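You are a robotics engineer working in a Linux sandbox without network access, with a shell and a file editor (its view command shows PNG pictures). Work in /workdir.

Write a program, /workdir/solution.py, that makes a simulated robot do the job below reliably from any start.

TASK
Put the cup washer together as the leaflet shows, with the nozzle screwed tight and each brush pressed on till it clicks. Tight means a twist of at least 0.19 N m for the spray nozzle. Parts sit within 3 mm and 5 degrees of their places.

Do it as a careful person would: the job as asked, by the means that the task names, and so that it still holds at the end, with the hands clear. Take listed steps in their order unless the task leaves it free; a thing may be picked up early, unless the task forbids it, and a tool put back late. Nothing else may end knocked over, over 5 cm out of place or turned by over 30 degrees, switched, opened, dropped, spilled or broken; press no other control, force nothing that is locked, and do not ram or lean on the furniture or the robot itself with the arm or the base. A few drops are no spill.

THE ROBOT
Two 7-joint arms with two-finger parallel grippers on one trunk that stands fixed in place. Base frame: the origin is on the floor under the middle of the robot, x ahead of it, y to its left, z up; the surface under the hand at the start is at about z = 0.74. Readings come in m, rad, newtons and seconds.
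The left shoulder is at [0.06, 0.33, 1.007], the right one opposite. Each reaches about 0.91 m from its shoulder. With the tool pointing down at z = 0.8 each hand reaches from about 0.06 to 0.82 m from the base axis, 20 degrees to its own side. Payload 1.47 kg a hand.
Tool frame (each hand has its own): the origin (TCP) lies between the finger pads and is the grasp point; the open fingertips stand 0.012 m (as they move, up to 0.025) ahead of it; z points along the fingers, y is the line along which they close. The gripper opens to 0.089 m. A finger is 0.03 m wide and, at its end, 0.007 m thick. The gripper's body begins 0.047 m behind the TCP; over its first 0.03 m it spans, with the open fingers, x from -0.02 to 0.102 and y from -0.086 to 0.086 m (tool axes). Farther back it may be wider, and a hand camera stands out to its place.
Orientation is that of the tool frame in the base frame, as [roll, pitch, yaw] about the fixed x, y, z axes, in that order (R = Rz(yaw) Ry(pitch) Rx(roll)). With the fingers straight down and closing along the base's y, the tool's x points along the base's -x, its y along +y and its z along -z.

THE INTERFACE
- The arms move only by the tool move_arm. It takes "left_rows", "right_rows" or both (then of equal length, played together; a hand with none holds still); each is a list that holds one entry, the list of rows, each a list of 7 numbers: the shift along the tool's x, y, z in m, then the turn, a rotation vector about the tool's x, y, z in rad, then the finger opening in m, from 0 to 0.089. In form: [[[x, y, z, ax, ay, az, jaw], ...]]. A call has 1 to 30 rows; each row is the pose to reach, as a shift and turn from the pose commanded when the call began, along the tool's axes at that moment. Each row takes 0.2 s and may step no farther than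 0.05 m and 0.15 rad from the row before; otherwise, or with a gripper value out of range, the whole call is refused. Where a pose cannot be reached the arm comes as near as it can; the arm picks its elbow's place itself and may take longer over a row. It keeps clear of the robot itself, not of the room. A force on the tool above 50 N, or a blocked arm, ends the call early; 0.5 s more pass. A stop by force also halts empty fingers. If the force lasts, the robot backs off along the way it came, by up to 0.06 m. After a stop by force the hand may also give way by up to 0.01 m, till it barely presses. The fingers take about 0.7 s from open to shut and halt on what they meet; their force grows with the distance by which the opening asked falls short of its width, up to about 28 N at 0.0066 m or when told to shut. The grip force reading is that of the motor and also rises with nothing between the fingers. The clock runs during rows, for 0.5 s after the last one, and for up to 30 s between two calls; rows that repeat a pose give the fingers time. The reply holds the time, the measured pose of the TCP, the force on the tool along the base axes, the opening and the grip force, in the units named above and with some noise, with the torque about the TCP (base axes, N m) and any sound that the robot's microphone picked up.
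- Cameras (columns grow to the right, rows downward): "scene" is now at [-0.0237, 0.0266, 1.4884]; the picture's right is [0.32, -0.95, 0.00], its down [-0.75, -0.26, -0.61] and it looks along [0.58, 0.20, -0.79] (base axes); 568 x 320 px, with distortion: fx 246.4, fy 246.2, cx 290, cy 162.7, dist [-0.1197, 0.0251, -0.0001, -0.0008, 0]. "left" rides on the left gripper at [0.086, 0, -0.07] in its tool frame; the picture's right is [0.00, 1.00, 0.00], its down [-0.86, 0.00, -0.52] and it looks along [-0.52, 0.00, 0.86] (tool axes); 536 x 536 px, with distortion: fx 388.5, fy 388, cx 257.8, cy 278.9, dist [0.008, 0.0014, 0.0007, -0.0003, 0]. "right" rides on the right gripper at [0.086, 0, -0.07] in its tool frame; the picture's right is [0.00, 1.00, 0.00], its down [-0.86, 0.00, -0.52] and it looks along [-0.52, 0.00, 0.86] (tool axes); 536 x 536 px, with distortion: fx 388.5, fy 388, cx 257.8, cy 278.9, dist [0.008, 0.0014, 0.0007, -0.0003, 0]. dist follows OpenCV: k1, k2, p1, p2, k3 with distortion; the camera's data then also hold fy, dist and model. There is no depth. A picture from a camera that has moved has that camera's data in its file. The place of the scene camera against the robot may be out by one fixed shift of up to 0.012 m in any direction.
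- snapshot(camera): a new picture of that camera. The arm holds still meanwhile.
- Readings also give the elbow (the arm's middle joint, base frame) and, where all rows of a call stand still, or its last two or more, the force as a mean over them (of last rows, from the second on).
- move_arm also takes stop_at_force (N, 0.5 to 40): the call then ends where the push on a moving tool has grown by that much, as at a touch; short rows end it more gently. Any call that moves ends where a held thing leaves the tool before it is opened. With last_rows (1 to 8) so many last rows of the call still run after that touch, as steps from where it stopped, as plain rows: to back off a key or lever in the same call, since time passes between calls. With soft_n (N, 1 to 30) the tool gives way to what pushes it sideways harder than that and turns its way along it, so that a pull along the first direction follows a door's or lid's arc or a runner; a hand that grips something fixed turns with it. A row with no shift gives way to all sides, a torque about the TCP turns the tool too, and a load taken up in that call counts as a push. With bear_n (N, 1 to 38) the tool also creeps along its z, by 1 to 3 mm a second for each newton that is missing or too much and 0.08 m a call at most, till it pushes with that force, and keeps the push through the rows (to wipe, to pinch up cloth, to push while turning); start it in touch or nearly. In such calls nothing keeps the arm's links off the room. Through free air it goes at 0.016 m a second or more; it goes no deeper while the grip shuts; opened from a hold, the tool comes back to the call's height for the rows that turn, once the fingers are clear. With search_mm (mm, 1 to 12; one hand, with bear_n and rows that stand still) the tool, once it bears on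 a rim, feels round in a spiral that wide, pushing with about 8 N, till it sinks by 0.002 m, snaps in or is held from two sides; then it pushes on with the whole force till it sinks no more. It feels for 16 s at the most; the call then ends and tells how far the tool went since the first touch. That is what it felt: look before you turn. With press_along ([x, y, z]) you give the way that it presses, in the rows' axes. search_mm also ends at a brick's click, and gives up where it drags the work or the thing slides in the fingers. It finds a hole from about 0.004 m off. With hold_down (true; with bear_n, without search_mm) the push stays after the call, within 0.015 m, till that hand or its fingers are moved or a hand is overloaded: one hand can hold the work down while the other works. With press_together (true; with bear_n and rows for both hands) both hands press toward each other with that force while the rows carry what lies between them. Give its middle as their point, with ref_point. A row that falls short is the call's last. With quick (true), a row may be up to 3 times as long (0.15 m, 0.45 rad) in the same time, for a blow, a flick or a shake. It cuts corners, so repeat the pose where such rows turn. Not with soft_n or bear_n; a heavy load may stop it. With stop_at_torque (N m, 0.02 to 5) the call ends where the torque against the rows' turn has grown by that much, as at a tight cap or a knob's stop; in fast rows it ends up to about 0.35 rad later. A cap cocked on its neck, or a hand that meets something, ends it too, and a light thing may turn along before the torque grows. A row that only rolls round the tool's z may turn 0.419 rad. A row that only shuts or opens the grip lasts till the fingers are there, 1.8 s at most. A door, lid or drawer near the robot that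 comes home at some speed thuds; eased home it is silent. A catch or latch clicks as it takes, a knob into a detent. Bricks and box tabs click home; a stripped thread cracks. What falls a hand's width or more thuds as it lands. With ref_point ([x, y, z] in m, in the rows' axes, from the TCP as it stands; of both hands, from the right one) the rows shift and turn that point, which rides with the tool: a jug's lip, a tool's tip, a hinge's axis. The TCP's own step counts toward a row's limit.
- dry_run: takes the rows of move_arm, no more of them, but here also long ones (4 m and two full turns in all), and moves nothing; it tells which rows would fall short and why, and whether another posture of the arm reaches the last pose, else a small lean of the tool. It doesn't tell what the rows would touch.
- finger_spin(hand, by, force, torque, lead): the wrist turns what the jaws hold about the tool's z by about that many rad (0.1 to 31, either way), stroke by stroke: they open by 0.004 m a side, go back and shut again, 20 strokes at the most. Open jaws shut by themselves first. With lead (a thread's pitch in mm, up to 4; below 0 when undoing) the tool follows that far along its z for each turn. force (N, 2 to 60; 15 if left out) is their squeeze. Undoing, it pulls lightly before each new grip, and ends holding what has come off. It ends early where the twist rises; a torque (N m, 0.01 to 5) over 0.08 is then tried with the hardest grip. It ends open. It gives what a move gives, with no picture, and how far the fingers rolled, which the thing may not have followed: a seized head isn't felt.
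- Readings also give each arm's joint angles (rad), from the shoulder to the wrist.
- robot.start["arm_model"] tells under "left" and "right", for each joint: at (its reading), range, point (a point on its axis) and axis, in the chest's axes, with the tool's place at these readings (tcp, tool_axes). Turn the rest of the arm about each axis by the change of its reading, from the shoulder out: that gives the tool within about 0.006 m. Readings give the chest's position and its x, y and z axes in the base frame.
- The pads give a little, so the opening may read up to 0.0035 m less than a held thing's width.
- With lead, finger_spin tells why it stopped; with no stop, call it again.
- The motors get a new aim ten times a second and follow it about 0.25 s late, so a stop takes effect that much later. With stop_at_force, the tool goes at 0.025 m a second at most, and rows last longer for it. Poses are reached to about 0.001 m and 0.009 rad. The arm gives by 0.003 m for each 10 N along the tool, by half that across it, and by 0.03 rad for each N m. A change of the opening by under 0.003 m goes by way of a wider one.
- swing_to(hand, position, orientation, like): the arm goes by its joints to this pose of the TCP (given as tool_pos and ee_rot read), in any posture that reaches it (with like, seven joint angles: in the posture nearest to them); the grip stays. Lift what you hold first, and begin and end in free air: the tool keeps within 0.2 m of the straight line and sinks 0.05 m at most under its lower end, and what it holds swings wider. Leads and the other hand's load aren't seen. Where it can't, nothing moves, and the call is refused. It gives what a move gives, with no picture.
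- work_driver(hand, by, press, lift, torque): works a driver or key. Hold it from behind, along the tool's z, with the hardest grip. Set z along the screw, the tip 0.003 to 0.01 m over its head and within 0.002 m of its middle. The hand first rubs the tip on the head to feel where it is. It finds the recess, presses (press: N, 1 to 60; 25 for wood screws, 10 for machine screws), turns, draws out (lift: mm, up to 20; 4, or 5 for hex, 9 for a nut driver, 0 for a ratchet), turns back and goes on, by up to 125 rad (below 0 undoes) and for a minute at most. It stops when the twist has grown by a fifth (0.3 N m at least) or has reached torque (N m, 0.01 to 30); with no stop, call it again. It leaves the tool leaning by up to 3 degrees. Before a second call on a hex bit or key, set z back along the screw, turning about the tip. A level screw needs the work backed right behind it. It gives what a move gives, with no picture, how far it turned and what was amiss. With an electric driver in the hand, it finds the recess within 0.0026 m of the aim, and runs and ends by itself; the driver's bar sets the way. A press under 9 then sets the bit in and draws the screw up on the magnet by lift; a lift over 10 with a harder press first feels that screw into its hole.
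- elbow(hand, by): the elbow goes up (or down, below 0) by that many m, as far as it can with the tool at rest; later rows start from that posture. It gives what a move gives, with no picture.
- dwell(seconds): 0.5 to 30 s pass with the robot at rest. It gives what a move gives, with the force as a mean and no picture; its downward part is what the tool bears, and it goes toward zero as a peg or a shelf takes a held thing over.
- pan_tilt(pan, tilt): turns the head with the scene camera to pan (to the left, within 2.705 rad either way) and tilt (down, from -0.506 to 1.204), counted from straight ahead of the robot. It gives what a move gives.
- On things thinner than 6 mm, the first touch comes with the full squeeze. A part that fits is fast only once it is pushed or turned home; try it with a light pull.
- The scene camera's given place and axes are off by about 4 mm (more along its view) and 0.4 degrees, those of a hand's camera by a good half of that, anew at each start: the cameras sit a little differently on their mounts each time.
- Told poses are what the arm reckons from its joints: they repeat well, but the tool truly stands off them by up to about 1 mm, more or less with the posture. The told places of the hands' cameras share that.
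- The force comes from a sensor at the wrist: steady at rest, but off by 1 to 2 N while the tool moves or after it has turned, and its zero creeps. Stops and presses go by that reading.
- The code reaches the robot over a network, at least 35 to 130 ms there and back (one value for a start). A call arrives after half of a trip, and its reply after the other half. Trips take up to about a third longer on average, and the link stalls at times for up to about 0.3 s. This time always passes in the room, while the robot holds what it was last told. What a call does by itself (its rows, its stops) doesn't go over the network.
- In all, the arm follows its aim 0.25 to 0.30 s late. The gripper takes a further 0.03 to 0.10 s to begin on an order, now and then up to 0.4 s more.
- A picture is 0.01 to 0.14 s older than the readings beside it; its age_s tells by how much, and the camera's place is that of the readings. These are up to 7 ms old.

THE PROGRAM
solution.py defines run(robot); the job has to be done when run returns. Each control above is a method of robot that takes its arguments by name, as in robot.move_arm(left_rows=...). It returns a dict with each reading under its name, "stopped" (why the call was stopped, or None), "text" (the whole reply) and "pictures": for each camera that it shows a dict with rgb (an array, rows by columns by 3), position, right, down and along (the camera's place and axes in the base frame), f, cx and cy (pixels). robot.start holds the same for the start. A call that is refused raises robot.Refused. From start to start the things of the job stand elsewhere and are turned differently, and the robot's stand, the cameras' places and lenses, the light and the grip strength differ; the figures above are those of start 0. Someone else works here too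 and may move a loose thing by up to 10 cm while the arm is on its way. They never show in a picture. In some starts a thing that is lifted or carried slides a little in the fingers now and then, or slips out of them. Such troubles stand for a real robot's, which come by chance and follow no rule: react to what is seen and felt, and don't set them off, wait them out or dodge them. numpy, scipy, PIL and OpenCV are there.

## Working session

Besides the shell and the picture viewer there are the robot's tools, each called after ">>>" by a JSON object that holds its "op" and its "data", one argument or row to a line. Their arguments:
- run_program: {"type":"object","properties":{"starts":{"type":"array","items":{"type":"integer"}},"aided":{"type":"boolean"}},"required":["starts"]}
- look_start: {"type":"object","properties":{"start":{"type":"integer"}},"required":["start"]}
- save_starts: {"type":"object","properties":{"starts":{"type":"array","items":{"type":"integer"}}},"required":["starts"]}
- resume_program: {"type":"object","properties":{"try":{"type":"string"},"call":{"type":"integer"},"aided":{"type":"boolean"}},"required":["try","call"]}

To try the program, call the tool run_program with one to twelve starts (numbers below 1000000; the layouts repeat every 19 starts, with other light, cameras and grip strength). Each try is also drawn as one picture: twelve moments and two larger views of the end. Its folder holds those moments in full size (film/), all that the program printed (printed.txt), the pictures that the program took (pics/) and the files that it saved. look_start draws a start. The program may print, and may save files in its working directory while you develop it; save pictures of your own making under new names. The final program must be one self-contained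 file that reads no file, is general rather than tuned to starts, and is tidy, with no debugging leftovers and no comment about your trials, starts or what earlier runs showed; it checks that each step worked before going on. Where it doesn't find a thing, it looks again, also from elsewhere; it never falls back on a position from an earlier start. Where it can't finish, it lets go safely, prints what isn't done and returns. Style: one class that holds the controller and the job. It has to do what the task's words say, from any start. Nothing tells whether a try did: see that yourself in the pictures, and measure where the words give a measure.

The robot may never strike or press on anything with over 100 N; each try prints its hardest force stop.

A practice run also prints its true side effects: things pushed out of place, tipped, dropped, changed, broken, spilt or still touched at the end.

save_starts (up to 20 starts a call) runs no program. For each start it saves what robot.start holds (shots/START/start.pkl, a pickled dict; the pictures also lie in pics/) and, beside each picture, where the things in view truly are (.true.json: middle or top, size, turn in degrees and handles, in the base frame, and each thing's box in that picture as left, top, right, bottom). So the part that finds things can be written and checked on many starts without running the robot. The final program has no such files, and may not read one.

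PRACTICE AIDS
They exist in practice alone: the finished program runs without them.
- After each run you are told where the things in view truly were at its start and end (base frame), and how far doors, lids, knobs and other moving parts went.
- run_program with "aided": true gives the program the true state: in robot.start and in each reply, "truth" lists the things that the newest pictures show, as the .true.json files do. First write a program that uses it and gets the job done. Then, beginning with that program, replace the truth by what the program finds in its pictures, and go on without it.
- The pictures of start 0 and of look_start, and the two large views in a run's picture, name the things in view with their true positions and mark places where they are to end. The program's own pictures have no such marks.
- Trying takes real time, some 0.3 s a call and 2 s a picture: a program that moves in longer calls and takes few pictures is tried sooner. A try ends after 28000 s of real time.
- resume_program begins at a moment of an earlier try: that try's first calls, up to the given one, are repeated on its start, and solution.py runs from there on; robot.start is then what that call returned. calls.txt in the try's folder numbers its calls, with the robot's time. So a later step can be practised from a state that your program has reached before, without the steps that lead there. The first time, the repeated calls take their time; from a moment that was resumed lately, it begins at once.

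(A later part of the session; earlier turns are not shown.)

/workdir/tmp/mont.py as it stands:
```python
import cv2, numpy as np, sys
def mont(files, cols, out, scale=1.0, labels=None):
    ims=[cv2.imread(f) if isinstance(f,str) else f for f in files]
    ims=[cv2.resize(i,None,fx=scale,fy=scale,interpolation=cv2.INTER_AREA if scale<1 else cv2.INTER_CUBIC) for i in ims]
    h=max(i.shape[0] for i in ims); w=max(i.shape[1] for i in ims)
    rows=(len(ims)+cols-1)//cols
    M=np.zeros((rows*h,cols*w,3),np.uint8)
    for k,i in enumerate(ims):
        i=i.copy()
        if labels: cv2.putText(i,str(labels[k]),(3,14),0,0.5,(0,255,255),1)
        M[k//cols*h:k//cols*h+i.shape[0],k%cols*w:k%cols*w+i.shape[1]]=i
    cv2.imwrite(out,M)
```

```bash
cd /workdir && sed -n 225,310p src/job.py
```

```text
            if found.score > NOZZLE.enough:
                self.decoys.append(found.p)
        raise RuntimeError("the nozzle could not be made out")

    # ------------------------------------------------------------------ finding the brushes

    def spot_rest(self, views):
        found = self.seek(views, REST, views[-1].place + 0.4 * views[-1].axes[2], 0.4)
        self.rest = found if found.score > REST.enough else None

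    def count_brushes(self, view):
        """Note which brush stands on which peg of the rest: around a bare peg there is bright wood."""
        waiting = [part for part in self.parts[3:] if not part.done]
        for part in waiting:
            part.frame = None
        top = placed(self.rest, block(np.linspace(-0.115, 0.115, 24), [-0.022, 0, 0.022], [DECK]))
        bright = np.percentile(self.sample(self.look(view, "light"), self.project(view, top)), 80)
        for x in REST_PEGS:
            foot = joined(self.rest, pose([x, 0, DECK]))
            ring = placed(foot, lathe((0.01, 0), (0.014, 0)))
            if self.share(view, "wood", ring) < 0.85 or self.share(view, "light", ring) < 0.4 * bright:
                blue = self.share(view, "blue", placed(foot, lathe((0.008, 0.06), (0.008, 0.1)))) > 0.15
                free = [part for part in waiting if not part.frame and (blue or part.shape is SHORT_BRUSH)]
                if free:
                    free[0].frame = foot

    def fit_rest(self, views, reaches):
        brushes = [placed(part.frame, lathe((0.028, 0), (0.028, part.shape.height)))
                   for part in self.parts[3:] if part.frame]
        return self.fit(views, REST, self.rest, [0.008, 0.008, 0, 0, 0, 0.04], brushes, reaches)

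    def measure_rest(self, side):
        """Look at the rest from one of its long sides, where both its ends show; give the picture if it fits."""
        if not self.rest:
            for views in self.wide_views():
                self.spot_rest(views)
                if self.rest:
                    break
            else:
                raise RuntimeError("the brush rest was not found")
        before = self.rest
        view = self.look_at(before.p, 0.4, yaw_of(before) + side * np.pi / 2)
        self.spot_rest([view])
        if not self.rest:
            return None
        for reaches in ((20, 12, 7), (7, 4, 3, 3)):
            self.count_brushes(view)
            self.rest = self.fit_rest([view], reaches)
        self.count_brushes(view)
        return view if self.rest.quality > 0.55 and apart(self.rest, before) < 0.04 else None

    def approach_brush(self, part):
        """Bring the open fingers just over a brush on the rest, as two looks agree on it; give the grip."""
        self.set_jaw(part.shape.jaw)
        for side in (1, 1, -1, 1, -1, 1):
            beside = self.measure_rest(side)
            if beside and part.frame:
                self.travel(raised(self.choose(self.grips(part), part.shape.jaw, 0.06, 0.0, part), 0.06))
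                above = self.snapshot()
                again = self.fit_rest([above], (12, 7, 4, 3))
                if again.quality > 0.45 and apart(again, self.rest) < 0.003:
                    self.rest = self.fit_rest([beside, above], (4, 3, 3))
                    self.count_brushes(beside)
                    if part.frame:
                        return self.nearest_grip(part)
        raise RuntimeError(f"no {part.shape.name} was found on the rest")

    # ------------------------------------------------------------------ handling parts

    @staticmethod
    def grip(part, heading, tilt):
        """The tool's pose for a grip across the part's axis, with the fingers' lower corners kept off the table."""
        shape = part.shape
        upright = pose(part.frame.p, part.frame.R @ turn(-yaw_of(part.frame) * UP))
        axes = (upright.R if tilt_of(upright) > 0.05 else np.eye(3)) @ attitude(heading, tilt)
        height = shape.grasp + (0.013 * abs(np.sin(tilt)) if shape.ahead else 0)
        return pose(placed(upright, height * UP) - shape.ahead * axes[:, 2], axes)

    def grips(self, part):
        tilts = (0, 10, -10, 20, -20) + ((30, -30) if part.shape in BRUSHES else ())
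        return [self.grip(part, heading, tilt)
                for tilt in np.radians(tilts) for heading in np.radians(np.arange(-180, 180, 7.5))]

    def nearest_grip(self, part):
        """The grip on the part as it lies now that is turned most like the tool."""
        return max(self.grips(part), key=lambda grip: np.sum(grip.R * self.tool().R))
```

```bash
cd /workdir && cat src/vision.py src/find.py
```

```text
    # ------------------------------------------------------------------ pictures

    def snapshot(self):
        picture = self.robot.snapshot(camera="left")["pictures"]["left"]
        return self.view_of(picture, self.tool(), self.width())

    def view_of(self, picture, tool, opening):
        """Bundle a hand camera's picture with its geometry and the area that the fingers cover."""
        u, _, v = np.linalg.svd(np.array([picture["right"], picture["down"], picture["along"]], float))
        view = SimpleNamespace(
            rgb=cv2.GaussianBlur(np.float32(picture["rgb"]), (0, 0), 0.7), looks={}, tool=tool,
            place=np.array(picture["position"], float), axes=u @ v, dist=picture.get("dist", [0.0] * 5),
            focal=np.array([picture["f"], picture.get("fy", picture["f"])]),
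            centre=np.array([picture["cx"], picture["cy"]]))
        half, tip = opening / 2, fingertip(opening)
        finger = [block([-0.0155, 0.0155], [half, half + 0.0075], [tip, tip - 0.02]),
                  block([-0.0155, 0.0155], [half, half + 0.0125], [tip - 0.016, tip - 0.06]),
                  np.r_[block([-0.016, 0.016], [half, half + 0.02], [tip - 0.042]),
                        block([-0.02, 0.02], [min(half, 0.012), half + 0.04], [-0.05])]]
        view.fingers = self.shadow(view, [placed(tool, part * [1, side, 1]) for part in finger for side in (1, -1)])
        return view

    def camera(self, view, mount=None):
        """The camera's place and axes, corrected for how it sits on its mount."""
        mount = self.mount if mount is None else mount
        return view.place + view.tool.R @ mount[:3], view.axes @ turn(view.tool.R @ mount[3:]).T

    def project(self, view, points, mount=None):
        place, axes = self.camera(view, mount)
        local = (np.asarray(points) - place) @ axes.T
        flat = np.clip(local[..., :2] / np.maximum(local[..., 2:], 1e-3), -6, 6)
        x, y = flat[..., 0], flat[..., 1]
        k1, k2, p1, p2, k3 = view.dist
        square = np.minimum(x * x + y * y, 1.5)
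        gain = 1 + square * (k1 + square * (k2 + square * k3)) + 2 * (p1 * y + p2 * x)
        return np.stack([x * gain + p2 * square, y * gain + p1 * square], -1) * view.focal + view.centre

    def shadow(self, view, solids):
        """The pixels that these convex solids cover."""
        mask = np.zeros(view.rgb.shape[:2], np.float32)
        for solid in solids:
            cv2.fillConvexPoly(mask, cv2.convexHull(np.int32(np.round(16 * self.project(view, solid)))), 1, shift=4)
        return mask

    @staticmethod
    def sample(image, pixels, outside=0.0):
        return map_coordinates(image, [pixels[..., 1], pixels[..., 0]], order=1, cval=outside)

    def balance(self, view):
        """Take the light's colour cast from the green table top."""
        red, green, blue = np.log(view.rgb + 6).transpose(2, 0, 1)
        table = (green - (red + blue) / 2 > 0.08) & (np.abs(red - blue) < 0.5) & (green > np.log(50))
        if table.sum() > 2000:
            self.cast = float(np.median((red - blue)[table])) / 2

    def look(self, view, name):
        """A feature picture that is high on one kind of surface."""
        if name not in view.looks:
            red, green, blue = np.log(view.rgb + 6).transpose(2, 0, 1)
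            red, blue = red - green - self.cast, blue - green + self.cast
            lit = ramp(view.rgb.max(2), 12, 30)
            grey, spot = view.rgb.mean(2), np.ones((17, 17))
            neutral = ramp(np.abs(red - blue), 0.3, 0.18) * ramp(red + blue, 0.3, 0.15)
            view.looks[name] = np.float32({
                "table": lambda: ramp(red + blue, -0.06, -0.14) * ramp(np.abs(red - blue), 0.36, 0.24) * lit,
                "pale": lambda: ramp(red + blue, -0.17, -0.05) * neutral * ramp(grey, 40, 90),
                "light": lambda: grey,
                "dark": lambda: -np.log(view.rgb[..., :2].mean(2) + 6),
                "bright": lambda: (view.rgb @ [1, -0.8, 1]) / 150,
                "wood": lambda: ramp(red, 0.0, 0.13) * ramp(red, 0.5, 0.35) * ramp(blue, 0.0, -0.1) * lit,
                "grain": lambda: (view.rgb @ [1.5, -1, 0]) / 100,
                "red": lambda: ramp(red, 0.1, 0.5) * ramp(blue + 0.5 * red, -0.2, 0.05) * lit,
                "brass": lambda: ramp(red - blue, 0.25, 0.75) * ramp(blue + 0.5 * red, 0.0, -0.2) * lit,
                "blue": lambda: ramp(blue - red, 0.25, 0.7) * lit,
                "dots": lambda: ramp(cv2.morphologyEx(np.log(grey + 6), cv2.MORPH_BLACKHAT, spot), 0.1, 0.8),
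            }[name]())
        return view.looks[name]

    # ------------------------------------------------------------------ fitting shapes to pictures

    def outline(self, view, shape, frame, covers):
        """Points of the shape's visible outline in its own frame, and their outward normals in the picture."""
        points, onward = [], []
        for solid in shape.solids:
            hull = cv2.convexHull(np.float32(self.project(view, placed(frame, solid))), returnPoints=False)[:, 0]
            corners = solid[np.r_[hull, hull[0]]]
            along = np.r_[0, np.cumsum(np.linalg.norm(np.diff(corners, axis=0), axis=1))]
            stations = np.arange(0, along[-1] - 1e-4, 0.001)
            points.append(np.stack([np.interp(stations, along, c) for c in corners.T], 1))
            onward.append(np.stack([np.interp(stations + 1e-4, along, c) for c in corners.T], 1))
        points, onward = np.vstack(points), np.vstack(onward)
        pixels = self.project(view, placed(frame, points))
        tangents = self.project(view, placed(frame, onward)) - pixels
        normals = tangents[:, ::-1] * [1, -1] / (np.linalg.norm(tangents, axis=1, keepdims=True) + 1e-9)
        hidden = view.fingers + self.shadow(view, [placed(frame, s) for s in shape.hides] + list(covers))
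        seen = sum(self.sample(hidden, pixels + k * normals, 1.0) for k in (-3, 0, 3)) < 0.5
        seen &= points[:, 2] >= shape.sill
        if shape.look != "dots":
            silhouette = self.shadow(view, [placed(frame, s) for s in shape.solids])
            seen &= self.sample(silhouette, pixels + 2.5 * normals) < 0.5
        return points[seen], pixels[seen], normals[seen]

    def edges(self, view, shape, frame, covers, reach):
        """Search the picture along the outline's normals, up to reach pixels to either side."""
        points, pixels, normals = self.outline(view, shape, frame, covers)
        steps = np.arange(-reach - 4, reach + 4.1, 0.25)
        profiles = self.sample(self.look(view, shape.look), pixels[:, None] + steps[:, None] * normals[:, None])
        if shape.look == "dots":
            response = gaussian_filter1d(profiles, 6, axis=1) - 1.4 * gaussian_filter1d(profiles, 24, axis=1) / 2
        else:
            response = -16 * gaussian_filter1d(profiles, 4, axis=1, order=1)
        best = np.argmax(response * ramp(np.abs(steps), 2.5 * reach, 0.5 * reach) * (np.abs(steps) <= reach), axis=1)
        strength = ramp(response[np.arange(len(best)), best], 0.08, 0.4)
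        bleed = 0.5 if shape.look in ("red", "brass", "blue") else 0.0
        return points, normals, pixels + (steps[best, None] - bleed) * normals, strength

    def fit(self, views, shape, frame, slack, covers=(), reaches=(12, 7, 4, 3, 3), calibrate=False):
        """Refine a pose, within its slack (three shifts, three turns); also tell what share of the outline fits."""
        scale = np.r_[slack, np.repeat([0.002, 0.004], 3) * calibrate]
        mount, change = self.mount, np.zeros(12)

        def guess(values):
            values = values * scale
            return pose(frame.p + values[:3], turn(values[3:6]) @ frame.R), mount + values[6:]

        def misses(values):
            moved, seat = guess(values)
            return np.concatenate([((self.project(view, placed(moved, points), seat) - found) * normals).sum(1)
                                   for view, (points, normals, found, _) in zip(views, marks)])

        for reach in reaches:
            moved, self.mount = guess(change)
            marks = [self.edges(view, shape, moved, covers, reach) for view in views]
            strength = np.concatenate([mark[3] for mark in marks])
            for _ in range(4):
                miss = misses(change)
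                slopes = np.stack([(misses(change + 0.01 * e) - miss) * 100 if s else 0 * miss
                                   for e, s in zip(np.eye(12), scale)], 1)
                weighted = slopes.T * 0.3 * strength / (1 + (4 * miss / reach) ** 2)
                change = change - np.linalg.solve(weighted @ slopes + np.eye(12), weighted @ miss + change)
        moved, self.mount = guess(change)
        moved.quality = float(np.sum(strength * (np.abs(misses(change)) < 1.5)) / max(len(strength), 25))
        return moved

    # ------------------------------------------------------------------ finding things

    def share(self, view, look, points):
        """The mean of a feature where these points appear."""
        return self.sample(self.look(view, look), self.project(view, points)).mean()

    def top_view(self, views, look, centre, half, level, cell):
        """A feature as seen from straight above at one height: the grid, its highest value, and where it was seen."""
        steps = np.arange(-half, half, cell)
        grid = np.stack(np.meshgrid(centre[0] + steps, centre[1] + steps, [TABLE + level], indexing="ij"), -1)[:, :, 0]
        value, seen = np.zeros((2, len(steps), len(steps)), np.float32)
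        for view in views:
            pixels = self.project(view, grid)
            clear = self.sample(1 - view.fingers, pixels)
            value = np.maximum(value, clear * self.sample(self.look(view, look), pixels))
            seen = np.maximum(seen, clear)
        return grid, value, seen

    @staticmethod
    def stencil(shape, yaw):
        """The shape's footprint and the border around it, as two averaging kernels."""
        size = int(np.ceil((max(np.linalg.norm(s[:, :2], axis=1).max() for s in shape.solids) + 0.014) / shape.cell))
        inside = np.zeros((2 * size + 1, 2 * size + 1), np.float32)
        for solid in shape.solids:
            flat = (solid @ turn(yaw * UP).T)[:, 1::-1] / shape.cell + size
            hull = cv2.convexHull(np.int32(np.round(16 * flat)))
            if shape is STRAINER:
                cv2.polylines(inside, [hull], True, 1, 2, shift=4)
            else:
                cv2.fillConvexPoly(inside, hull, 1, shift=4)
        gap = distance_transform_edt(inside == 0) * shape.cell
        border = np.float32((gap > 0) & (gap < 0.0035) if shape is STRAINER else (gap > 0.003) & (gap < 0.013))
        return inside / inside.sum(), border / border.sum()

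    def seek(self, views, shape, centre, half, lift=0.0, shun=()):
        """The level pose near centre at which the shape's footprint best matches its colour, with a score up to 1."""
        grid, value, seen = self.top_view(views, shape.colour, centre, half, shape.level + lift, shape.cell)
        allowed = np.ones(value.shape, bool)
        for spot in shun:
            allowed &= np.linalg.norm(grid[..., :2] - spot[:2], axis=2) > 0.025
        best = pose(centre)
        best.score = -1.0
        for yaw in np.radians(shape.turns):
            inside, border = self.stencil(shape, yaw)
            within = cv2.filter2D(value, -1, inside, borderType=cv2.BORDER_CONSTANT)
            around = cv2.filter2D(value + 0.1 * (1 - seen), -1, border, borderType=cv2.BORDER_CONSTANT)
            if shape is STRAINER:
                score = 1.5 * (within - around) / (within + around + 0.08)
            else:
                score = within - around * (3 if shape is NOZZLE else 1)
            index = np.unravel_index(np.argmax(score * allowed), score.shape)
            if score[index] > best.score:
                best = pose([*grid[index][:2], TABLE + lift], yaw=yaw)
                best.score = float(score[index])
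        return best

    def orifice(self, views, top, reach, rises=(0.0,)):
        """Seek the nozzle's spray hole, a dot darker than all around it, near top; give its place and its clarity."""
        offsets, found = square(reach + 0.003), []
        shifts = np.int32(np.round(13 * lathe((1, 0))[::2, :2]))
        for rise in rises:
            grid, contrasts = top + rise * UP + offsets, []
            for view in views:
                core = cv2.GaussianBlur(self.sample(self.look(view, "dark"), self.project(view, grid)), (0, 0), 3)
                contrasts.append(core - np.max([np.roll(core, shift, (0, 1)) for shift in shifts], 0))
            contrast = np.median(contrasts, 0) * (np.linalg.norm(offsets, axis=2) < reach)
            index = np.unravel_index(np.argmax(contrast), contrast.shape)
            found.append((grid[index], contrast[index]))
        place, contrast = max(found, key=lambda match: match[1])
        return place, float(ramp(contrast, 0.1, 0.25))

    def measure(self, view, shape, frame, slack):
        """Fit an upright small part in a close picture; the quality runs from 0 to 1."""
        found = self.fit([view], shape, frame, slack)
        if shape is STRAINER:
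            found.quality = min(1.0, found.quality / 0.4)
        if shape is NOZZLE:
            top = placed(found, [0, 0, SPRAY_HOLE])
            place, clarity = self.orifice([view], top, 0.005)
            found.p, found.quality = found.p + place - top, clarity * float(ramp(found.quality, 0.05, 0.25))
        return found

    def lump(self, views, near):
        """The middle of the brass lump near a point: where the lines of sight to it meet."""
        weights, sums = 0.01 * np.eye(3), 0.01 * near
        for view in views:
            found = self.seek([view], NOZZLE, near, 0.05, near[2] - TABLE - NOZZLE.level)
            sight = found.p + NOZZLE.level * UP - self.camera(view)[0]
            across = (np.eye(3) - np.outer(sight, sight) / (sight @ sight)) * max(found.score, 0) ** 2
            weights, sums = weights + across, sums + across @ self.camera(view)[0]
        return np.linalg.solve(weights, sums)

    def any_way_up(self, views, near):
        """Fit a fallen nozzle, by its spray hole if that shows and else by its bore; None if neither fits."""
        centre = self.lump(views, near)
        tip, clarity = self.orifice(views, centre, 0.011, np.arange(0.004, 0.016, 0.001))
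        axis = (tip - centre) / np.linalg.norm(tip - centre)
        if clarity > 0.45 and axis[2] > 0.5:
            axes = np.eye(3) if axis[2] > 0.93 else turn(np.cross(UP, axis) / np.sinc(np.arccos(axis[2]) / np.pi))
            return pose(tip - SPRAY_HOLE * axes[:, 2], axes)
        fits = []
        for heading, tilt in [(0, 180), *product(range(0, 360, 30), (90, 128))]:
            axes = Rotation.from_euler("ZY", [heading, tilt], degrees=True).as_matrix()
            start = pose(centre - 0.009 * axes[:, 2], axes)
            facing = [view for view in views
                      if (start.p - view.place) @ axes[:, 2] > 0.25 * np.linalg.norm(start.p - view.place)]
            if facing:
                found = self.fit(facing, BORE, start, [0.004] * 3 + [0.2] * 3, reaches=(10, 7, 4, 3, 2))
                face = placed(found, lathe((0.0075, 0), (0.0105, 0), (0.0105, 0.008), (0.003, 0.018)))
                brass = np.mean([self.share(view, "brass", face) for view in views])
                found.quality *= len(facing) ** 0.5 * (0.3 + 0.7 * brass)
                fits.append(found)
        best = max(fits, key=lambda found: found.quality)
        return best if best.quality > 0.5 else None
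```

>>> {"op": "run_program", "data": {
  "starts": [0,3,6,9,12,15],
  "aided": true
}}

```text
start 0: the program ran to its end; ended at 454 s after 208 calls; force stops 0; side effects: none; picture: runs/018_start0/film.png
truly, at the start (base frame, m): round strainer middle [0.466, 0.49, 0.748], turned -27.0 degrees; rinser star middle [0.43, 0.28, 0.748], turned -62.0 degrees; spray nozzle middle [0.404, 0.024, 0.751], turned -69.0 degrees; short brush middle [0.385, 0.128, 0.818], turned 81.0 degrees; tall brush middle [0.559, 0.101, 0.836], turned 81.0 degrees; short brush middle [0.472, 0.115, 0.818], turned 81.0 degrees; brush rest middle [0.472, 0.115, 0.755], turned -99.0 degrees; red line plug middle [0.6, -0.133, 0.748], turned -18.0 degrees; blue line plug middle [0.654, -0.133, 0.748], turned -18.0 degrees; yellow line plug middle [0.708, -0.133, 0.748], turned -18.0 degrees
truly, at the end (base frame, m): round strainer middle [0.575, 0.404, 0.768], turned -26.0 degrees; rinser star middle [0.575, 0.403, 0.784], turned -88.0 degrees; spray nozzle middle [0.575, 0.403, 0.803], turned 39.0 degrees; short brush middle [0.575, 0.199, 0.819], turned -10.0 degrees; tall brush middle [0.575, 0.257, 0.836], turned 80.0 degrees; short brush middle [0.575, 0.315, 0.819], turned 170.0 degrees; brush rest middle [0.472, 0.115, 0.755], turned -99.0 degrees; cup washer leaflet middle [0.814, 0.305, 0.873], turned -107.0 degrees
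The cup washer is put together.
elbow 0.245 t 454 pics 39 ['peck star', 'peck star', 'peck star', 'peck star', 'peck star']

start 3: the program ran to its end; ended at 428 s after 185 calls; force stops 0; side effects: none; picture: runs/018_start3/film.png
truly, at the start (base frame, m): round strainer middle [0.535, 0.443, 0.748], turned 99.0 degrees; rinser star middle [0.516, 0.294, 0.748], turned -66.0 degrees; spray nozzle middle [0.439, 0.46, 0.751], turned 133.0 degrees; short brush middle [0.583, 0.025, 0.818], turned 69.0 degrees; tall brush middle [0.747, -0.039, 0.836], turned 69.0 degrees; short brush middle [0.665, -0.007, 0.818], turned 69.0 degrees; brush rest middle [0.665, -0.007, 0.755], turned -111.0 degrees; red line plug middle [0.7, -0.183, 0.748], turned -18.0 degrees
truly, at the end (base frame, m): round strainer middle [0.676, 0.353, 0.768], turned 99.0 degrees; rinser star middle [0.675, 0.353, 0.784], turned -88.0 degrees; spray nozzle middle [0.675, 0.353, 0.803], turned -170.0 degrees; short brush middle [0.675, 0.149, 0.819], turned -19.0 degrees; tall brush middle [0.675, 0.207, 0.836], turned 70.0 degrees; short brush middle [0.675, 0.265, 0.819], turned 160.0 degrees; cup washer leaflet middle [0.919, 0.295, 0.873], turned -90.0 degrees
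The cup washer is put together.
elbow 0.192 t 428 pics 38 []

start 6: the program ran to its end; ended at 456 s after 198 calls; force stops 0; side effects: none; picture: runs/018_start6/film.png
truly, at the start (base frame, m): round strainer middle [0.423, 0.481, 0.748], turned 73.0 degrees; rinser star middle [0.519, 0.255, 0.748], turned -5.0 degrees; spray nozzle middle [0.419, 0.253, 0.751], turned 69.0 degrees; short brush middle [0.429, 0.074, 0.818], turned 95.0 degrees; tall brush middle [0.604, 0.088, 0.836], turned 95.0 degrees; short brush middle [0.516, 0.081, 0.818], turned 95.0 degrees; brush rest middle [0.516, 0.081, 0.755], turned -85.0 degrees; red line plug middle [0.65, -0.133, 0.748], turned -18.0 degrees; blue line plug middle [0.704, -0.133, 0.748], turned -18.0 degrees; yellow line plug middle [0.758, -0.133, 0.748], turned -18.0 degrees; white line plug middle [0.812, -0.133, 0.748], turned -18.0 degrees
truly, at the end (base frame, m): round strainer middle [0.625, 0.404, 0.768], turned 79.0 degrees; rinser star middle [0.625, 0.404, 0.784], turned -29.0 degrees; spray nozzle middle [0.625, 0.403, 0.803], turned 89.0 degrees; short brush middle [0.625, 0.199, 0.819], turned 14.0 degrees; tall brush middle [0.625, 0.257, 0.836], turned 90.0 degrees; short brush middle [0.625, 0.315, 0.819], turned -175.0 degrees; cup washer leaflet middle [0.847, 0.329, 0.873], turned -79.0 degrees; brush rest middle [0.516, 0.081, 0.755], turned -85.0 degrees
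Setback: the strainer slipped out of the fingers.
Setback: the strainer is not seated on the post.
The cup washer is put together.
elbow 0.238 t 456 pics 42 []

start 9: the program ran to its end; ended at 456 s after 211 calls; force stops 0; side effects: none; picture: runs/018_start9/film.png
truly, at the start (base frame, m): round strainer middle [0.423, 0.431, 0.748], turned 143.0 degrees; rinser star middle [0.433, 0.288, 0.748], turned -82.0 degrees; spray nozzle middle [0.351, 0.112, 0.751], turned 167.0 degrees; short brush middle [0.428, 0.028, 0.818], turned 65.0 degrees; tall brush middle [0.588, -0.046, 0.836], turned 65.0 degrees; short brush middle [0.508, -0.009, 0.818], turned 65.0 degrees; brush rest middle [0.508, -0.009, 0.755], turned -115.0 degrees; red line plug middle [0.6, -0.183, 0.748], turned -18.0 degrees; blue line plug middle [0.654, -0.183, 0.748], turned -18.0 degrees; yellow line plug middle [0.708, -0.183, 0.748], turned -18.0 degrees
truly, at the end (base frame, m): round strainer middle [0.575, 0.354, 0.768], turned 142.0 degrees; rinser star middle [0.575, 0.353, 0.784], turned -91.0 degrees; spray nozzle middle [0.575, 0.353, 0.803], turned 165.0 degrees; short brush middle [0.575, 0.149, 0.819], turned -20.0 degrees; tall brush middle [0.575, 0.207, 0.836], turned 70.0 degrees; short brush middle [0.575, 0.265, 0.819], turned 150.0 degrees; cup washer leaflet middle [0.773, 0.28, 0.873], turned -94.0 degrees
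Setback: the strainer is not seated on the post.
The cup washer is put together.
elbow 0.207 t 456 pics 41 ['peck star', 'peck star', 'peck star', 'peck star', 'peck star']

start 12: the program ran to its end; ended at 444 s after 195 calls; force stops 0; side effects: none; picture: runs/018_start12/film.png
truly, at the start (base frame, m): round strainer middle [0.387, 0.377, 0.748], turned 65.0 degrees; rinser star middle [0.455, 0.213, 0.748], turned -25.0 degrees; spray nozzle middle [0.367, 0.173, 0.751], turned -92.0 degrees; short brush middle [0.426, 0.076, 0.818], turned 76.0 degrees; tall brush middle [0.597, 0.034, 0.836], turned 76.0 degrees; short brush middle [0.511, 0.055, 0.818], turned 76.0 degrees; brush rest middle [0.511, 0.055, 0.755], turned -104.0 degrees; red line plug middle [0.6, -0.183, 0.748], turned -18.0 degrees; blue line plug middle [0.654, -0.183, 0.748], turned -18.0 degrees; yellow line plug middle [0.708, -0.183, 0.748], turned -18.0 degrees; cup washer leaflet middle [0.79, 0.282, 0.873], turned -99.0 degrees
truly, at the end (base frame, m): round strainer middle [0.575, 0.353, 0.768], turned 63.0 degrees; rinser star middle [0.575, 0.354, 0.784], turned -30.0 degrees; spray nozzle middle [0.575, 0.353, 0.803], turned -115.0 degrees; short brush middle [0.575, 0.149, 0.819], turned -10.0 degrees; tall brush middle [0.575, 0.207, 0.836], turned 82.0 degrees; short brush middle [0.575, 0.265, 0.819], turned 172.0 degrees; cup washer leaflet middle [0.79, 0.282, 0.873], turned -99.0 degrees; brush rest middle [0.511, 0.055, 0.755], turned -104.0 degrees
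Setback: the strainer slipped out of the fingers.
The cup washer is put together.
elbow 0.205 t 444 pics 42 []

start 15: the program ran to its end; ended at 427 s after 186 calls; force stops 0; side effects: none; picture: runs/018_start15/film.png
truly, at the start (base frame, m): round strainer middle [0.462, 0.385, 0.748], turned 111.0 degrees; rinser star middle [0.5, 0.209, 0.748], turned 30.0 degrees; spray nozzle middle [0.398, 0.156, 0.751], turned -165.0 degrees; short brush middle [0.475, 0.015, 0.818], turned 63.0 degrees; tall brush middle [0.632, -0.066, 0.836], turned 63.0 degrees; short brush middle [0.553, -0.026, 0.818], turned 63.0 degrees; red line plug middle [0.65, -0.233, 0.748], turned -18.0 degrees
truly, at the end (base frame, m): round strainer middle [0.625, 0.303, 0.768], turned 111.0 degrees; rinser star middle [0.626, 0.303, 0.784], turned 30.0 degrees; spray nozzle middle [0.625, 0.303, 0.803], turned -109.0 degrees; short brush middle [0.625, 0.099, 0.819], turned -30.0 degrees; tall brush middle [0.625, 0.157, 0.836], turned 60.0 degrees; short brush middle [0.625, 0.215, 0.819], turned 146.0 degrees; brush rest middle [0.553, -0.026, 0.755], turned -117.0 degrees; cup washer leaflet middle [0.878, 0.187, 0.873], turned -97.0 degrees
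The cup washer is put together.
elbow 0.165 t 427 pics 39 []
```

```bash
cd /workdir && sed -n 310,372p src/job.py && grep -n -B22 -A14 "is not seated" runs/018_start9/log.txt | cut -c1-220
```

```text
        return max(self.grips(part), key=lambda grip: np.sum(grip.R * self.tool().R))

    def pinches(self, part):
        """Grips on the knurl of a nozzle that lies any way up; square, deep ones that can right it far take least."""
        axis, knurl = part.frame.R[:, 2], placed(part.frame, [0, 0, 0.0065])
        floor, goals = placed(part.frame, NOZZLE.solids[0])[:, 2].min(), []
        for heading, tilt in product(range(0, 360, 15), (-30, -20, -10, 0, 15, 30)):
            axes = attitude(np.arctan2(axis[1], axis[0]) + np.radians(heading), np.radians(tilt))
            across, askew, along = axis @ axes
            upright = np.arctan2(across, -along)
            for depth, aside in product((0.007, 0.005, 0.003, 0.001, -0.002), (0, -0.004, 0.004, -0.008, 0.008)):
                goal = pose(knurl - axes @ [aside, 0, NOZZLE.ahead - depth], axes)
                covered = depth + 0.0065 * abs(along)
                goal.effort = (6 * abs(askew) + 2 * abs(upright - np.clip(upright, *TILTS)) + 0.3 * tilt_of(goal)
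                               + 300 * max(0.008 - covered, 0) + 50 * abs(aside))
                if covered > 0.003 and placed(goal, FINGER_ENDS)[:, 2].min() > floor + 0.002:
                    goals.append(goal)
        return goals

    def take(self, part, grip, play=0.004):
        """Close the fingers on the part and lift it off what it stands on."""
        shape = part.shape
        self.move(pose([*grip.p[:2], self.tool().p[2] - 0.003], grip.R))
        self.move(grip, 0.004, stop_at_force=5)
        if np.linalg.norm(self.tool().p - grip.p) > 0.0035:
            raise RuntimeError(f"the fingers met something beside the {shape.name}")
        self.set_jaw(0.0)
        if abs(self.width() - shape.width) > play:
            raise RuntimeError(f"the fingers did not close properly on the {shape.name}")
        part.source, part.hold = self.tool(), joined(inverse(self.tool()), part.frame)
        part.hold.p[1] -= middle(part.hold, shape)[1]
        self.load, part.done = part, False
        on_post = apart(part.frame, self.plate) < 0.06
        self.rise(max(0.032 + SLIDE * (shape in BRUSHES), on_post * (TABLE + POST_TOP + 0.01 - part.frame.p[2])), 0.006)

    def lay_down(self, part, ahead, left):
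        """Set the held part on the table near this spot, counted from the post, as upright as it will stay."""
        shape, goals = part.shape, []
        upright = np.arctan2(part.hold.R[0, 2], -part.hold.R[2, 2])
        for lean, heading in product(np.radians([0, 20, 35, 88, 128, 180]), np.radians([55, 70, 90, -55, -70, -90])):
            tilt = upright - np.sign(upright) * lean
            if TILTS[0] < tilt < TILTS[1] and (shape is NOZZLE or lean == 0):
                tool = pose(np.zeros(3), attitude(heading, tilt))
                inner = joined(tool, part.hold)
                bottom = placed(inner, np.vstack(shape.solids))[:, 2].min()
                lowest = min(bottom, placed(tool, FINGER_ENDS)[:, 2].min())
                for x, y in product((-0.02, 0, 0.02), (-0.08, -0.04, 0, 0.03, 0.06)):
                    spot = self.plate.p + [ahead + x, left + y, 0] - [*middle(inner, shape)[:2], lowest]
                    goals.append(pose(spot, tool.R))
                    goals[-1].effort = (2 * lean + 0.5 * abs(tilt) + 100 * (bottom - lowest) + 4 * np.hypot(x, y)
                                        + 0.5 * (heading < 0))
        goal = self.choose(goals, shape.width + 0.02, 0.03, np.radians(65), room=0.012)
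        self.travel(raised(goal, 0.03))
        self.move(raised(goal, 0.008), 0.006)
        self.move(goal, 0.002, stop_at_force=3)
        self.release()

    def held(self):
        """The pose of the part in the hand, measured anew in a picture."""
        part, shape = self.load, self.load.shape
        expected = joined(self.tool(), part.hold)
        if shape in BRUSHES:
            return expected
27-  54.0      meas [-0.5 -0.1  0.3] q0.93
28-  54.0 inspect 0.0035 done=False strainer [0.4224 0.43   0.7403] yaw -0.0 tilt 0.2 q 0.93 s -1.00 ('err', array([-0.6, -1. ,  0.3]), 143.0, 0)
29-  55.8   pic 11 strainer_inspect [0.422 0.43  0.797] hd 90 tilt 0 J3 -0.13
30-  55.8      meas [0.5 0.5 0.4] q1.00
31-  55.8 inspect 0.0007 done=False strainer [0.4229 0.4296 0.7404] yaw -0.0 tilt 0.4 q 1.00 s -1.00 ('err', array([-0.2, -1.5,  0.4]), 143.0, 0)
32-  55.8 take strainer [0.4229 0.4296 0.7404] yaw -0.0 tilt 0.4 q 1.00 s -1.00 ('err', array([-0.2, -1.5,  0.4]), 143.0, 0)
33-  55.8    grip hd 90 tilt 0 gap 0.023 effort 0.0
34-  62.3    took [-0.0003 -0.0001 -0.0002] w 0.025 g 28.5
35-  62.3   pic 12 strainer_held [0.423 0.43  0.802] hd 90 tilt 0 J3 -0.13
36-  62.3      meas [-0.2 -0.3  0.3] q0.98
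37-  62.3 held strainer [0.423  0.4295 0.7724] yaw -0.0 tilt 0.4 q 0.98 s -1.00 ('err', array([-0. , -1.6,  0.4]), 143.0, 0)
38-  62.3    travel [0.575 0.353 0.85 ] top 0.870 hd 90
39-  66.7   pic 13 strainer_held [0.575 0.353 0.844] hd 90 tilt 1 J3 0.02
40-  66.7      meas [-0.3 -0.  -0.2] q0.93
41-  66.7 held strainer [0.5744 0.3528 0.8151] yaw 0.1 tilt 0.1 q 0.93 s -1.00 ('err', array([-0.6, -2.2,  1.1]), 143.0, 1)
42-  74.0    push [ 0.5 -0.8  0.5] [0.1, 0.1, 0.1]
43-  74.0 inserted strainer [ 0.5 -0.8  0.5] tool [-0.8  0.5] F [0.1, 0.1, 0.1]
44-  74.0    release strainer [ 0.0005 -0.0008  0.0285] T0 tool hd 89 tilt -1 F [0.1, 0.1, 0.1] J [-0.061, 0.408, 0.016, 2.056, 0.007, 0.677, 1.51]
45-  76.8   pic 14 strainer_inspect [0.575 0.352 0.87 ] hd 89 tilt 1 J3 0.01
46-  76.8      meas [ 0.1 -1.5  1. ] q0.55
47-  76.8      meas [-1.4  2.4  8.7] q0.70
48-  76.8 inspect 0.0027 done=False strainer [0.5735 0.3542 0.7687] yaw -0.1 tilt 5.6 q 0.70 s -1.00 ('err', array([-0.8,  0.5,  8.6]), 142.0, 0)
49:  76.8 SETBACK the strainer is not seated on the post
50-  78.6    travel [0.574 0.352 0.88 ] top 0.880 hd 60
51-  81.1   pic 15 strainer_inspect [0.574 0.352 0.88 ] hd 60 tilt 6 J3 0.04
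52-  81.1      meas [ 0.1 -0.4  0.3] q0.80
53-  81.1 inspect 0.0000 done=True strainer [0.5745 0.3522 0.7603] yaw 0.0 tilt 0.4 q 0.80 s -1.00 ('err', array([-0.4, -1.8,  0.3]), 142.0, 0)
54-  81.1 STEP put_on_post star
55-  82.1    travel [0.435 0.289 0.855] top 0.880 hd 60
56-  84.9   pic 16 star_inspect [0.435 0.289 0.855] hd 60 tilt 0 J3 0.10
57-  84.9      meas [ 0.4 -0.5 -0.7] q0.93
58-  84.9 inspect 0.0044 done=False star [0.4315 0.2861 0.7393] yaw 37.8 tilt 0.7 q 0.93 s -1.00 ('err', array([-1.4, -1.9, -0.7]), -82.0, 0)
59-  84.9    travel [0.432 0.286 0.855] top 0.855 hd 60
60-  86.7   pic 17 star_inspect [0.432 0.286 0.854] hd 60 tilt 0 J3 0.11
61-  86.7      meas [-0.  -0.3 -0.4] q0.93
62-  86.7 inspect 0.0003 done=False star [0.4315 0.2858 0.7396] yaw 37.9 tilt 0.7 q 0.93 s -1.00 ('err', array([-1.5, -2.3, -0.4]), -82.0, 0)
63-  88.5   pic 18 star_inspect [0.432 0.286 0.803] hd 60 tilt 0 J3 0.11
```

```bash
cd /workdir && grep -n -B32 -A14 "is not seated" runs/018_start6/log.txt | cut -c1-220; ls runs/018_start9 | head -80
```

```text
29-  57.8   pic 11 strainer_inspect [0.423 0.481 0.798] hd 90 tilt 0 J3 -0.11
30-  57.8      meas [0.3 0.5 0.4] q1.00
31-  57.8 inspect 0.0006 done=False strainer [0.4227 0.4799 0.7404] yaw 0.0 tilt 0.2 q 1.00 s -1.00 ('err', array([-0.3, -1.1,  0.4]), 73.0, 0)
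32-  57.8 take strainer [0.4227 0.4799 0.7404] yaw 0.0 tilt 0.2 q 1.00 s -1.00 ('err', array([-0.3, -1.1,  0.4]), 73.0, 0)
33-  57.8    grip hd 90 tilt 0 gap 0.020 effort 0.0
34-  65.6   ! move_arm ['stopped in row 7 (left hand): the held thing left the tool; the commanded pose is now the measured one'] [0.4232 0.4805 0.8014] w 0.0 tq 0.0
35-  65.6 SETBACK the strainer slipped out of the fingers
36-  69.5    travel [0.423 0.48  0.849] top 0.882 hd 90
37-  71.5   pic 12 strainer_inspect [0.423 0.479 0.849] hd 90 tilt 0 J3 -0.12
38-  71.5      meas [0.2 0.1 0.5] q0.84
39-  71.5 inspect 0.0018 done=False strainer [0.4213 0.4799 0.7405] yaw -0.0 tilt 0.1 q 0.84 s -1.00 ('err', array([-0.7, -1.1,  0.5]), 74.0, 0)
40-  73.3   pic 13 strainer_inspect [0.421 0.481 0.798] hd 90 tilt 0 J3 -0.12
41-  73.3      meas [0.2 0.  0.5] q1.00
42-  73.3 inspect 0.0002 done=False strainer [0.4215 0.48   0.7405] yaw 0.0 tilt 0.2 q 1.00 s -1.00 ('err', array([-0.5, -1.1,  0.5]), 74.0, 0)
43-  73.3 take strainer [0.4215 0.48   0.7405] yaw 0.0 tilt 0.2 q 1.00 s -1.00 ('err', array([-0.5, -1.1,  0.5]), 74.0, 0)
44-  73.3    grip hd 90 tilt 0 gap 0.020 effort 0.0
45-  80.3    took [ 0.0001 -0.0001  0.    ] w 0.0248 g 27.7
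46-  80.3   pic 14 strainer_held [0.422 0.48  0.803] hd 90 tilt 0 J3 -0.12
47-  80.3      meas [ 0.1 -0.3 -0.2] q0.96
48-  80.3 held strainer [0.4218 0.4796 0.7729] yaw -0.0 tilt 0.2 q 0.96 s -1.00 ('err', array([-0.2, -0.5,  0.9]), 74.0, 0)
49-  80.3    travel [0.624 0.403 0.851] top 0.870 hd 90
50-  85.1   pic 15 strainer_held [0.624 0.403 0.845] hd 90 tilt 0 J3 -0.03
51-  85.1      meas [-0.3 -0.5 -0.2] q0.97
52-  85.1 held strainer [0.6239 0.4021 0.815 ] yaw -0.0 tilt 0.1 q 0.97 s -1.00 ('err', array([-0.1, -1.9, -0. ]), 78.0, 0)
53-  89.5    push [ 0.1 -0.7 28.1] [2.4, -1.2, -0.8]
54-  93.7    push [ 0.2 -0.4 -0. ] [0.1, -1.4, -0.7]
55-  93.7 inserted strainer [ 0.2 -0.4 -0. ] tool [-0.4  0.2] F [0.1, -1.4, -0.7]
56-  93.7    release strainer [ 0.0002 -0.0004  0.028 ] T0 tool hd 90 tilt -0 F [0.1, -1.4, -0.7] J [-0.105, 0.553, -0.03, 1.819, 0.035, 0.766, 1.415]
57-  96.6   pic 16 strainer_inspect [0.624 0.404 0.87 ] hd 90 tilt 0 J3 -0.04
58-  96.6      meas [-0.  -1.6  1.6] q0.60
59-  96.6      meas [-1.5  2.1  8.8] q0.67
60-  96.6 inspect 0.0026 done=False strainer [0.6229 0.4046 0.7688] yaw -0.1 tilt 5.6 q 0.67 s -1.00 ('err', array([-1.5,  1. ,  8.8]), 79.0, 0)
61:  96.6 SETBACK the strainer is not seated on the post
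62-  98.4    travel [0.624 0.402 0.88 ] top 0.880 hd 75
63- 100.5   pic 17 strainer_inspect [0.625 0.402 0.881] hd 75 tilt 7 J3 -0.04
64- 100.5      meas [-0.1 -0.3  0. ] q0.60
65- 100.5 inspect 0.0000 done=True strainer [0.624  0.4026 0.76  ] yaw -0.0 tilt 0.5 q 0.60 s -1.00 ('err', array([-0.9, -1.4,  0. ]), 79.0, 0)
66- 100.5 STEP put_on_post star
67- 101.8    travel [0.518 0.252 0.855] top 0.880 hd 75
68- 104.9   pic 18 star_inspect [0.517 0.252 0.856] hd 75 tilt 0 J3 0.08
69- 104.9      meas [ 0.4 -0.7 -0.8] q0.88
70- 104.9 inspect 0.0014 done=False star [0.5181 0.2537 0.7392] yaw 54.6 tilt 0.9 q 0.88 s -1.00 ('err', array([-0.8, -1.3, -0.8]), -5.0, 0)
71- 106.7   pic 19 star_inspect [0.518 0.254 0.802] hd 75 tilt 0 J3 0.07
72- 106.7      meas [-0.  -2.4 -0.7] q0.90
73- 106.7 inspect 0.0004 done=False star [0.5181 0.2533 0.7393] yaw 54.6 tilt 0.9 q 0.90 s -1.00 ('err', array([-0.8, -1.8, -0.7]), -5.0, 0)
74- 106.7 take star [0.5181 0.2533 0.7393] yaw 54.6 tilt 0.9 q 0.90 s -1.00 ('err', array([-0.8, -1.8, -0.7]), -5.0, 0)
75- 106.7    grip hd 75 tilt 0 gap 0.020 effort 0.0
calls.txt
d001_survey_overview.json
d001_survey_overview.png
d002_survey_overview.json
d002_survey_overview.png
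d003_survey_overview.json
d003_survey_overview.png
d004_survey_calibrate.json
d004_survey_calibrate.png
d005_survey_calibrate.json
d005_survey_calibrate.png
d006_survey_calibrate.json
d006_survey_calibrate.png
d007_survey_calibrate.json
d007_survey_calibrate.png
d008_survey_calibrate.json
d008_survey_calibrate.png
d009_survey_calibrate.json
d009_survey_calibrate.png
d010_strainer_inspect.json
d010_strainer_inspect.png
d011_strainer_inspect.json
d011_strainer_inspect.png
d012_strainer_held.json
d012_strainer_held.png
d013_strainer_held.json
d013_strainer_held.png
d014_strainer_inspect.json
d014_strainer_inspect.png
d015_strainer_inspect.json
d015_strainer_inspect.png
d016_star_inspect.json
d016_star_inspect.png
d017_star_inspect.json
d017_star_inspect.png
d018_star_inspect.json
d018_star_inspect.png
d019_star_held.json
d019_star_held.png
d020_star_held.json
d020_star_held.png
d021_star_inspect.json
d021_star_inspect.png
d022_nozzle_inspect.json
d022_nozzle_inspect.png
d023_nozzle_inspect.json
d023_nozzle_inspect.png
d024_nozzle_inspect.json
d024_nozzle_inspect.png
d025_nozzle_held.json
d025_nozzle_held.png
d026_nozzle_held.json
d026_nozzle_held.png
d027_nozzle_inspect.json
d027_nozzle_inspect.png
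d028_nozzle_screw_on.json
d028_nozzle_screw_on.png
d029_tall_look_at.json
d029_tall_look_at.png
d030_tall_approach_brush.json
d030_tall_approach_brush.png
d031_tall_held.json
d031_tall_held.png
d032_tall_held.json
d032_tall_held.png
d033_short_look_at.json
d033_short_look_at.png
d034_short_approach_brush.json
d034_short_approach_brush.png
d035_short_held.json
d035_short_held.png
d036_short_held.json
d036_short_held.png
d037_short_look_at.json
d037_short_look_at.png
d038_short_approach_brush.json
d038_short_approach_brush.png
d039_short_held.json
d039_short_held.png
d040_short_held.json
```

```bash
cd /workdir && cat tmp/vt.py && python -c "
import cv2,numpy as np
a=[cv2.imread(f) for f in ['runs/018_start9/d014_strainer_inspect.png','runs/018_start9/d015_strainer_inspect.png','runs/018_start6/d016_strainer_inspect.png']]
cv2.imwrite('tmp/a.png',np.hstack(a))"
```

```text
import sys,glob,json,pickle,os; sys.path.insert(0,'/workdir/tmp')
from mont import *
exec(open('/workdir/tmp/lib.py').read())
np.set_printoptions(precision=2,suppress=True,linewidth=170)
RUNS=sorted(glob.glob('/workdir/runs/009*')+glob.glob('/workdir/runs/010*'))
def neww():
    return CupWasher(SimpleNamespace(start=None))
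def lv(w,fn):
    d=json.load(open(fn[:-4]+'.json')); d['rgb']=cv2.imread(fn)[:,:,::-1]
    if 'mount' in d and not getattr(w,'keep',0):
        w.mount=np.array(d['mount']); w.cast=d['cast']
        if d['plate']: w.plate=pose(d['plate'][:3],yaw=d['plate'][3])
    v=w.view_of(d,pose(d['tool'],Rotation.from_euler('xyz',d['rot']).as_matrix()),d['width']); v.d=d; v.fn=fn; return v
def vs(w,r,tag): return [lv(w,f) for f in sorted(glob.glob(f'{r}/d*_{tag}.png'))]
def tr(v,name,near=None):
    c=[t for t in v.d['truth'] if name in t['name']]
    if near is not None: c.sort(key=lambda t:np.linalg.norm(np.array(t['centre'][:2])-near[:2]))
    return c[0] if c else None
def draw(w,v,shape,frame,covers=(),half=None,k=2,look=False):
    pts,n,found,st=w.edges(v,shape,frame,covers,3); px=w.project(v,placed(frame,pts))
    im=np.uint8(255*(v.rgb[:,:,::-1]/255)**0.7) if not look else cv2.cvtColor(np.uint8(np.clip(w.look(v,shape.look),0,1)*200),cv2.COLOR_GRAY2BGR)
    o=np.zeros(2) if half is None else np.round(w.project(v,frame.p+[0,0,0.008]))-half
    sz=536 if half is None else 2*half
    im=cv2.warpAffine(np.ascontiguousarray(im),np.array([[k,0,-o[0]*k],[0,k,-o[1]*k]],float),(int(sz*k),int(sz*k)),flags=cv2.INTER_CUBIC)
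    for p,f,s in zip(px,found,st):
        cv2.circle(im,tuple(np.int32((p-o)*k*16)),10,(0,255,0),-1,cv2.LINE_AA,4)
        if s>0.3: cv2.circle(im,tuple(np.int32((f-o)*k*16)),10,(255,0,255),-1,cv2.LINE_AA,4)
    return im
def show(r,ks,cols=4,scale=0.7):
    f=[glob.glob(f'{r}/d%03d_*.png'%k)[0] for k in ks]
    mont([cv2.imread(x)[::-1,::-1] for x in f],cols,'/workdir/tmp/a.png',scale,[x.split('/')[-1] for x in f])
```

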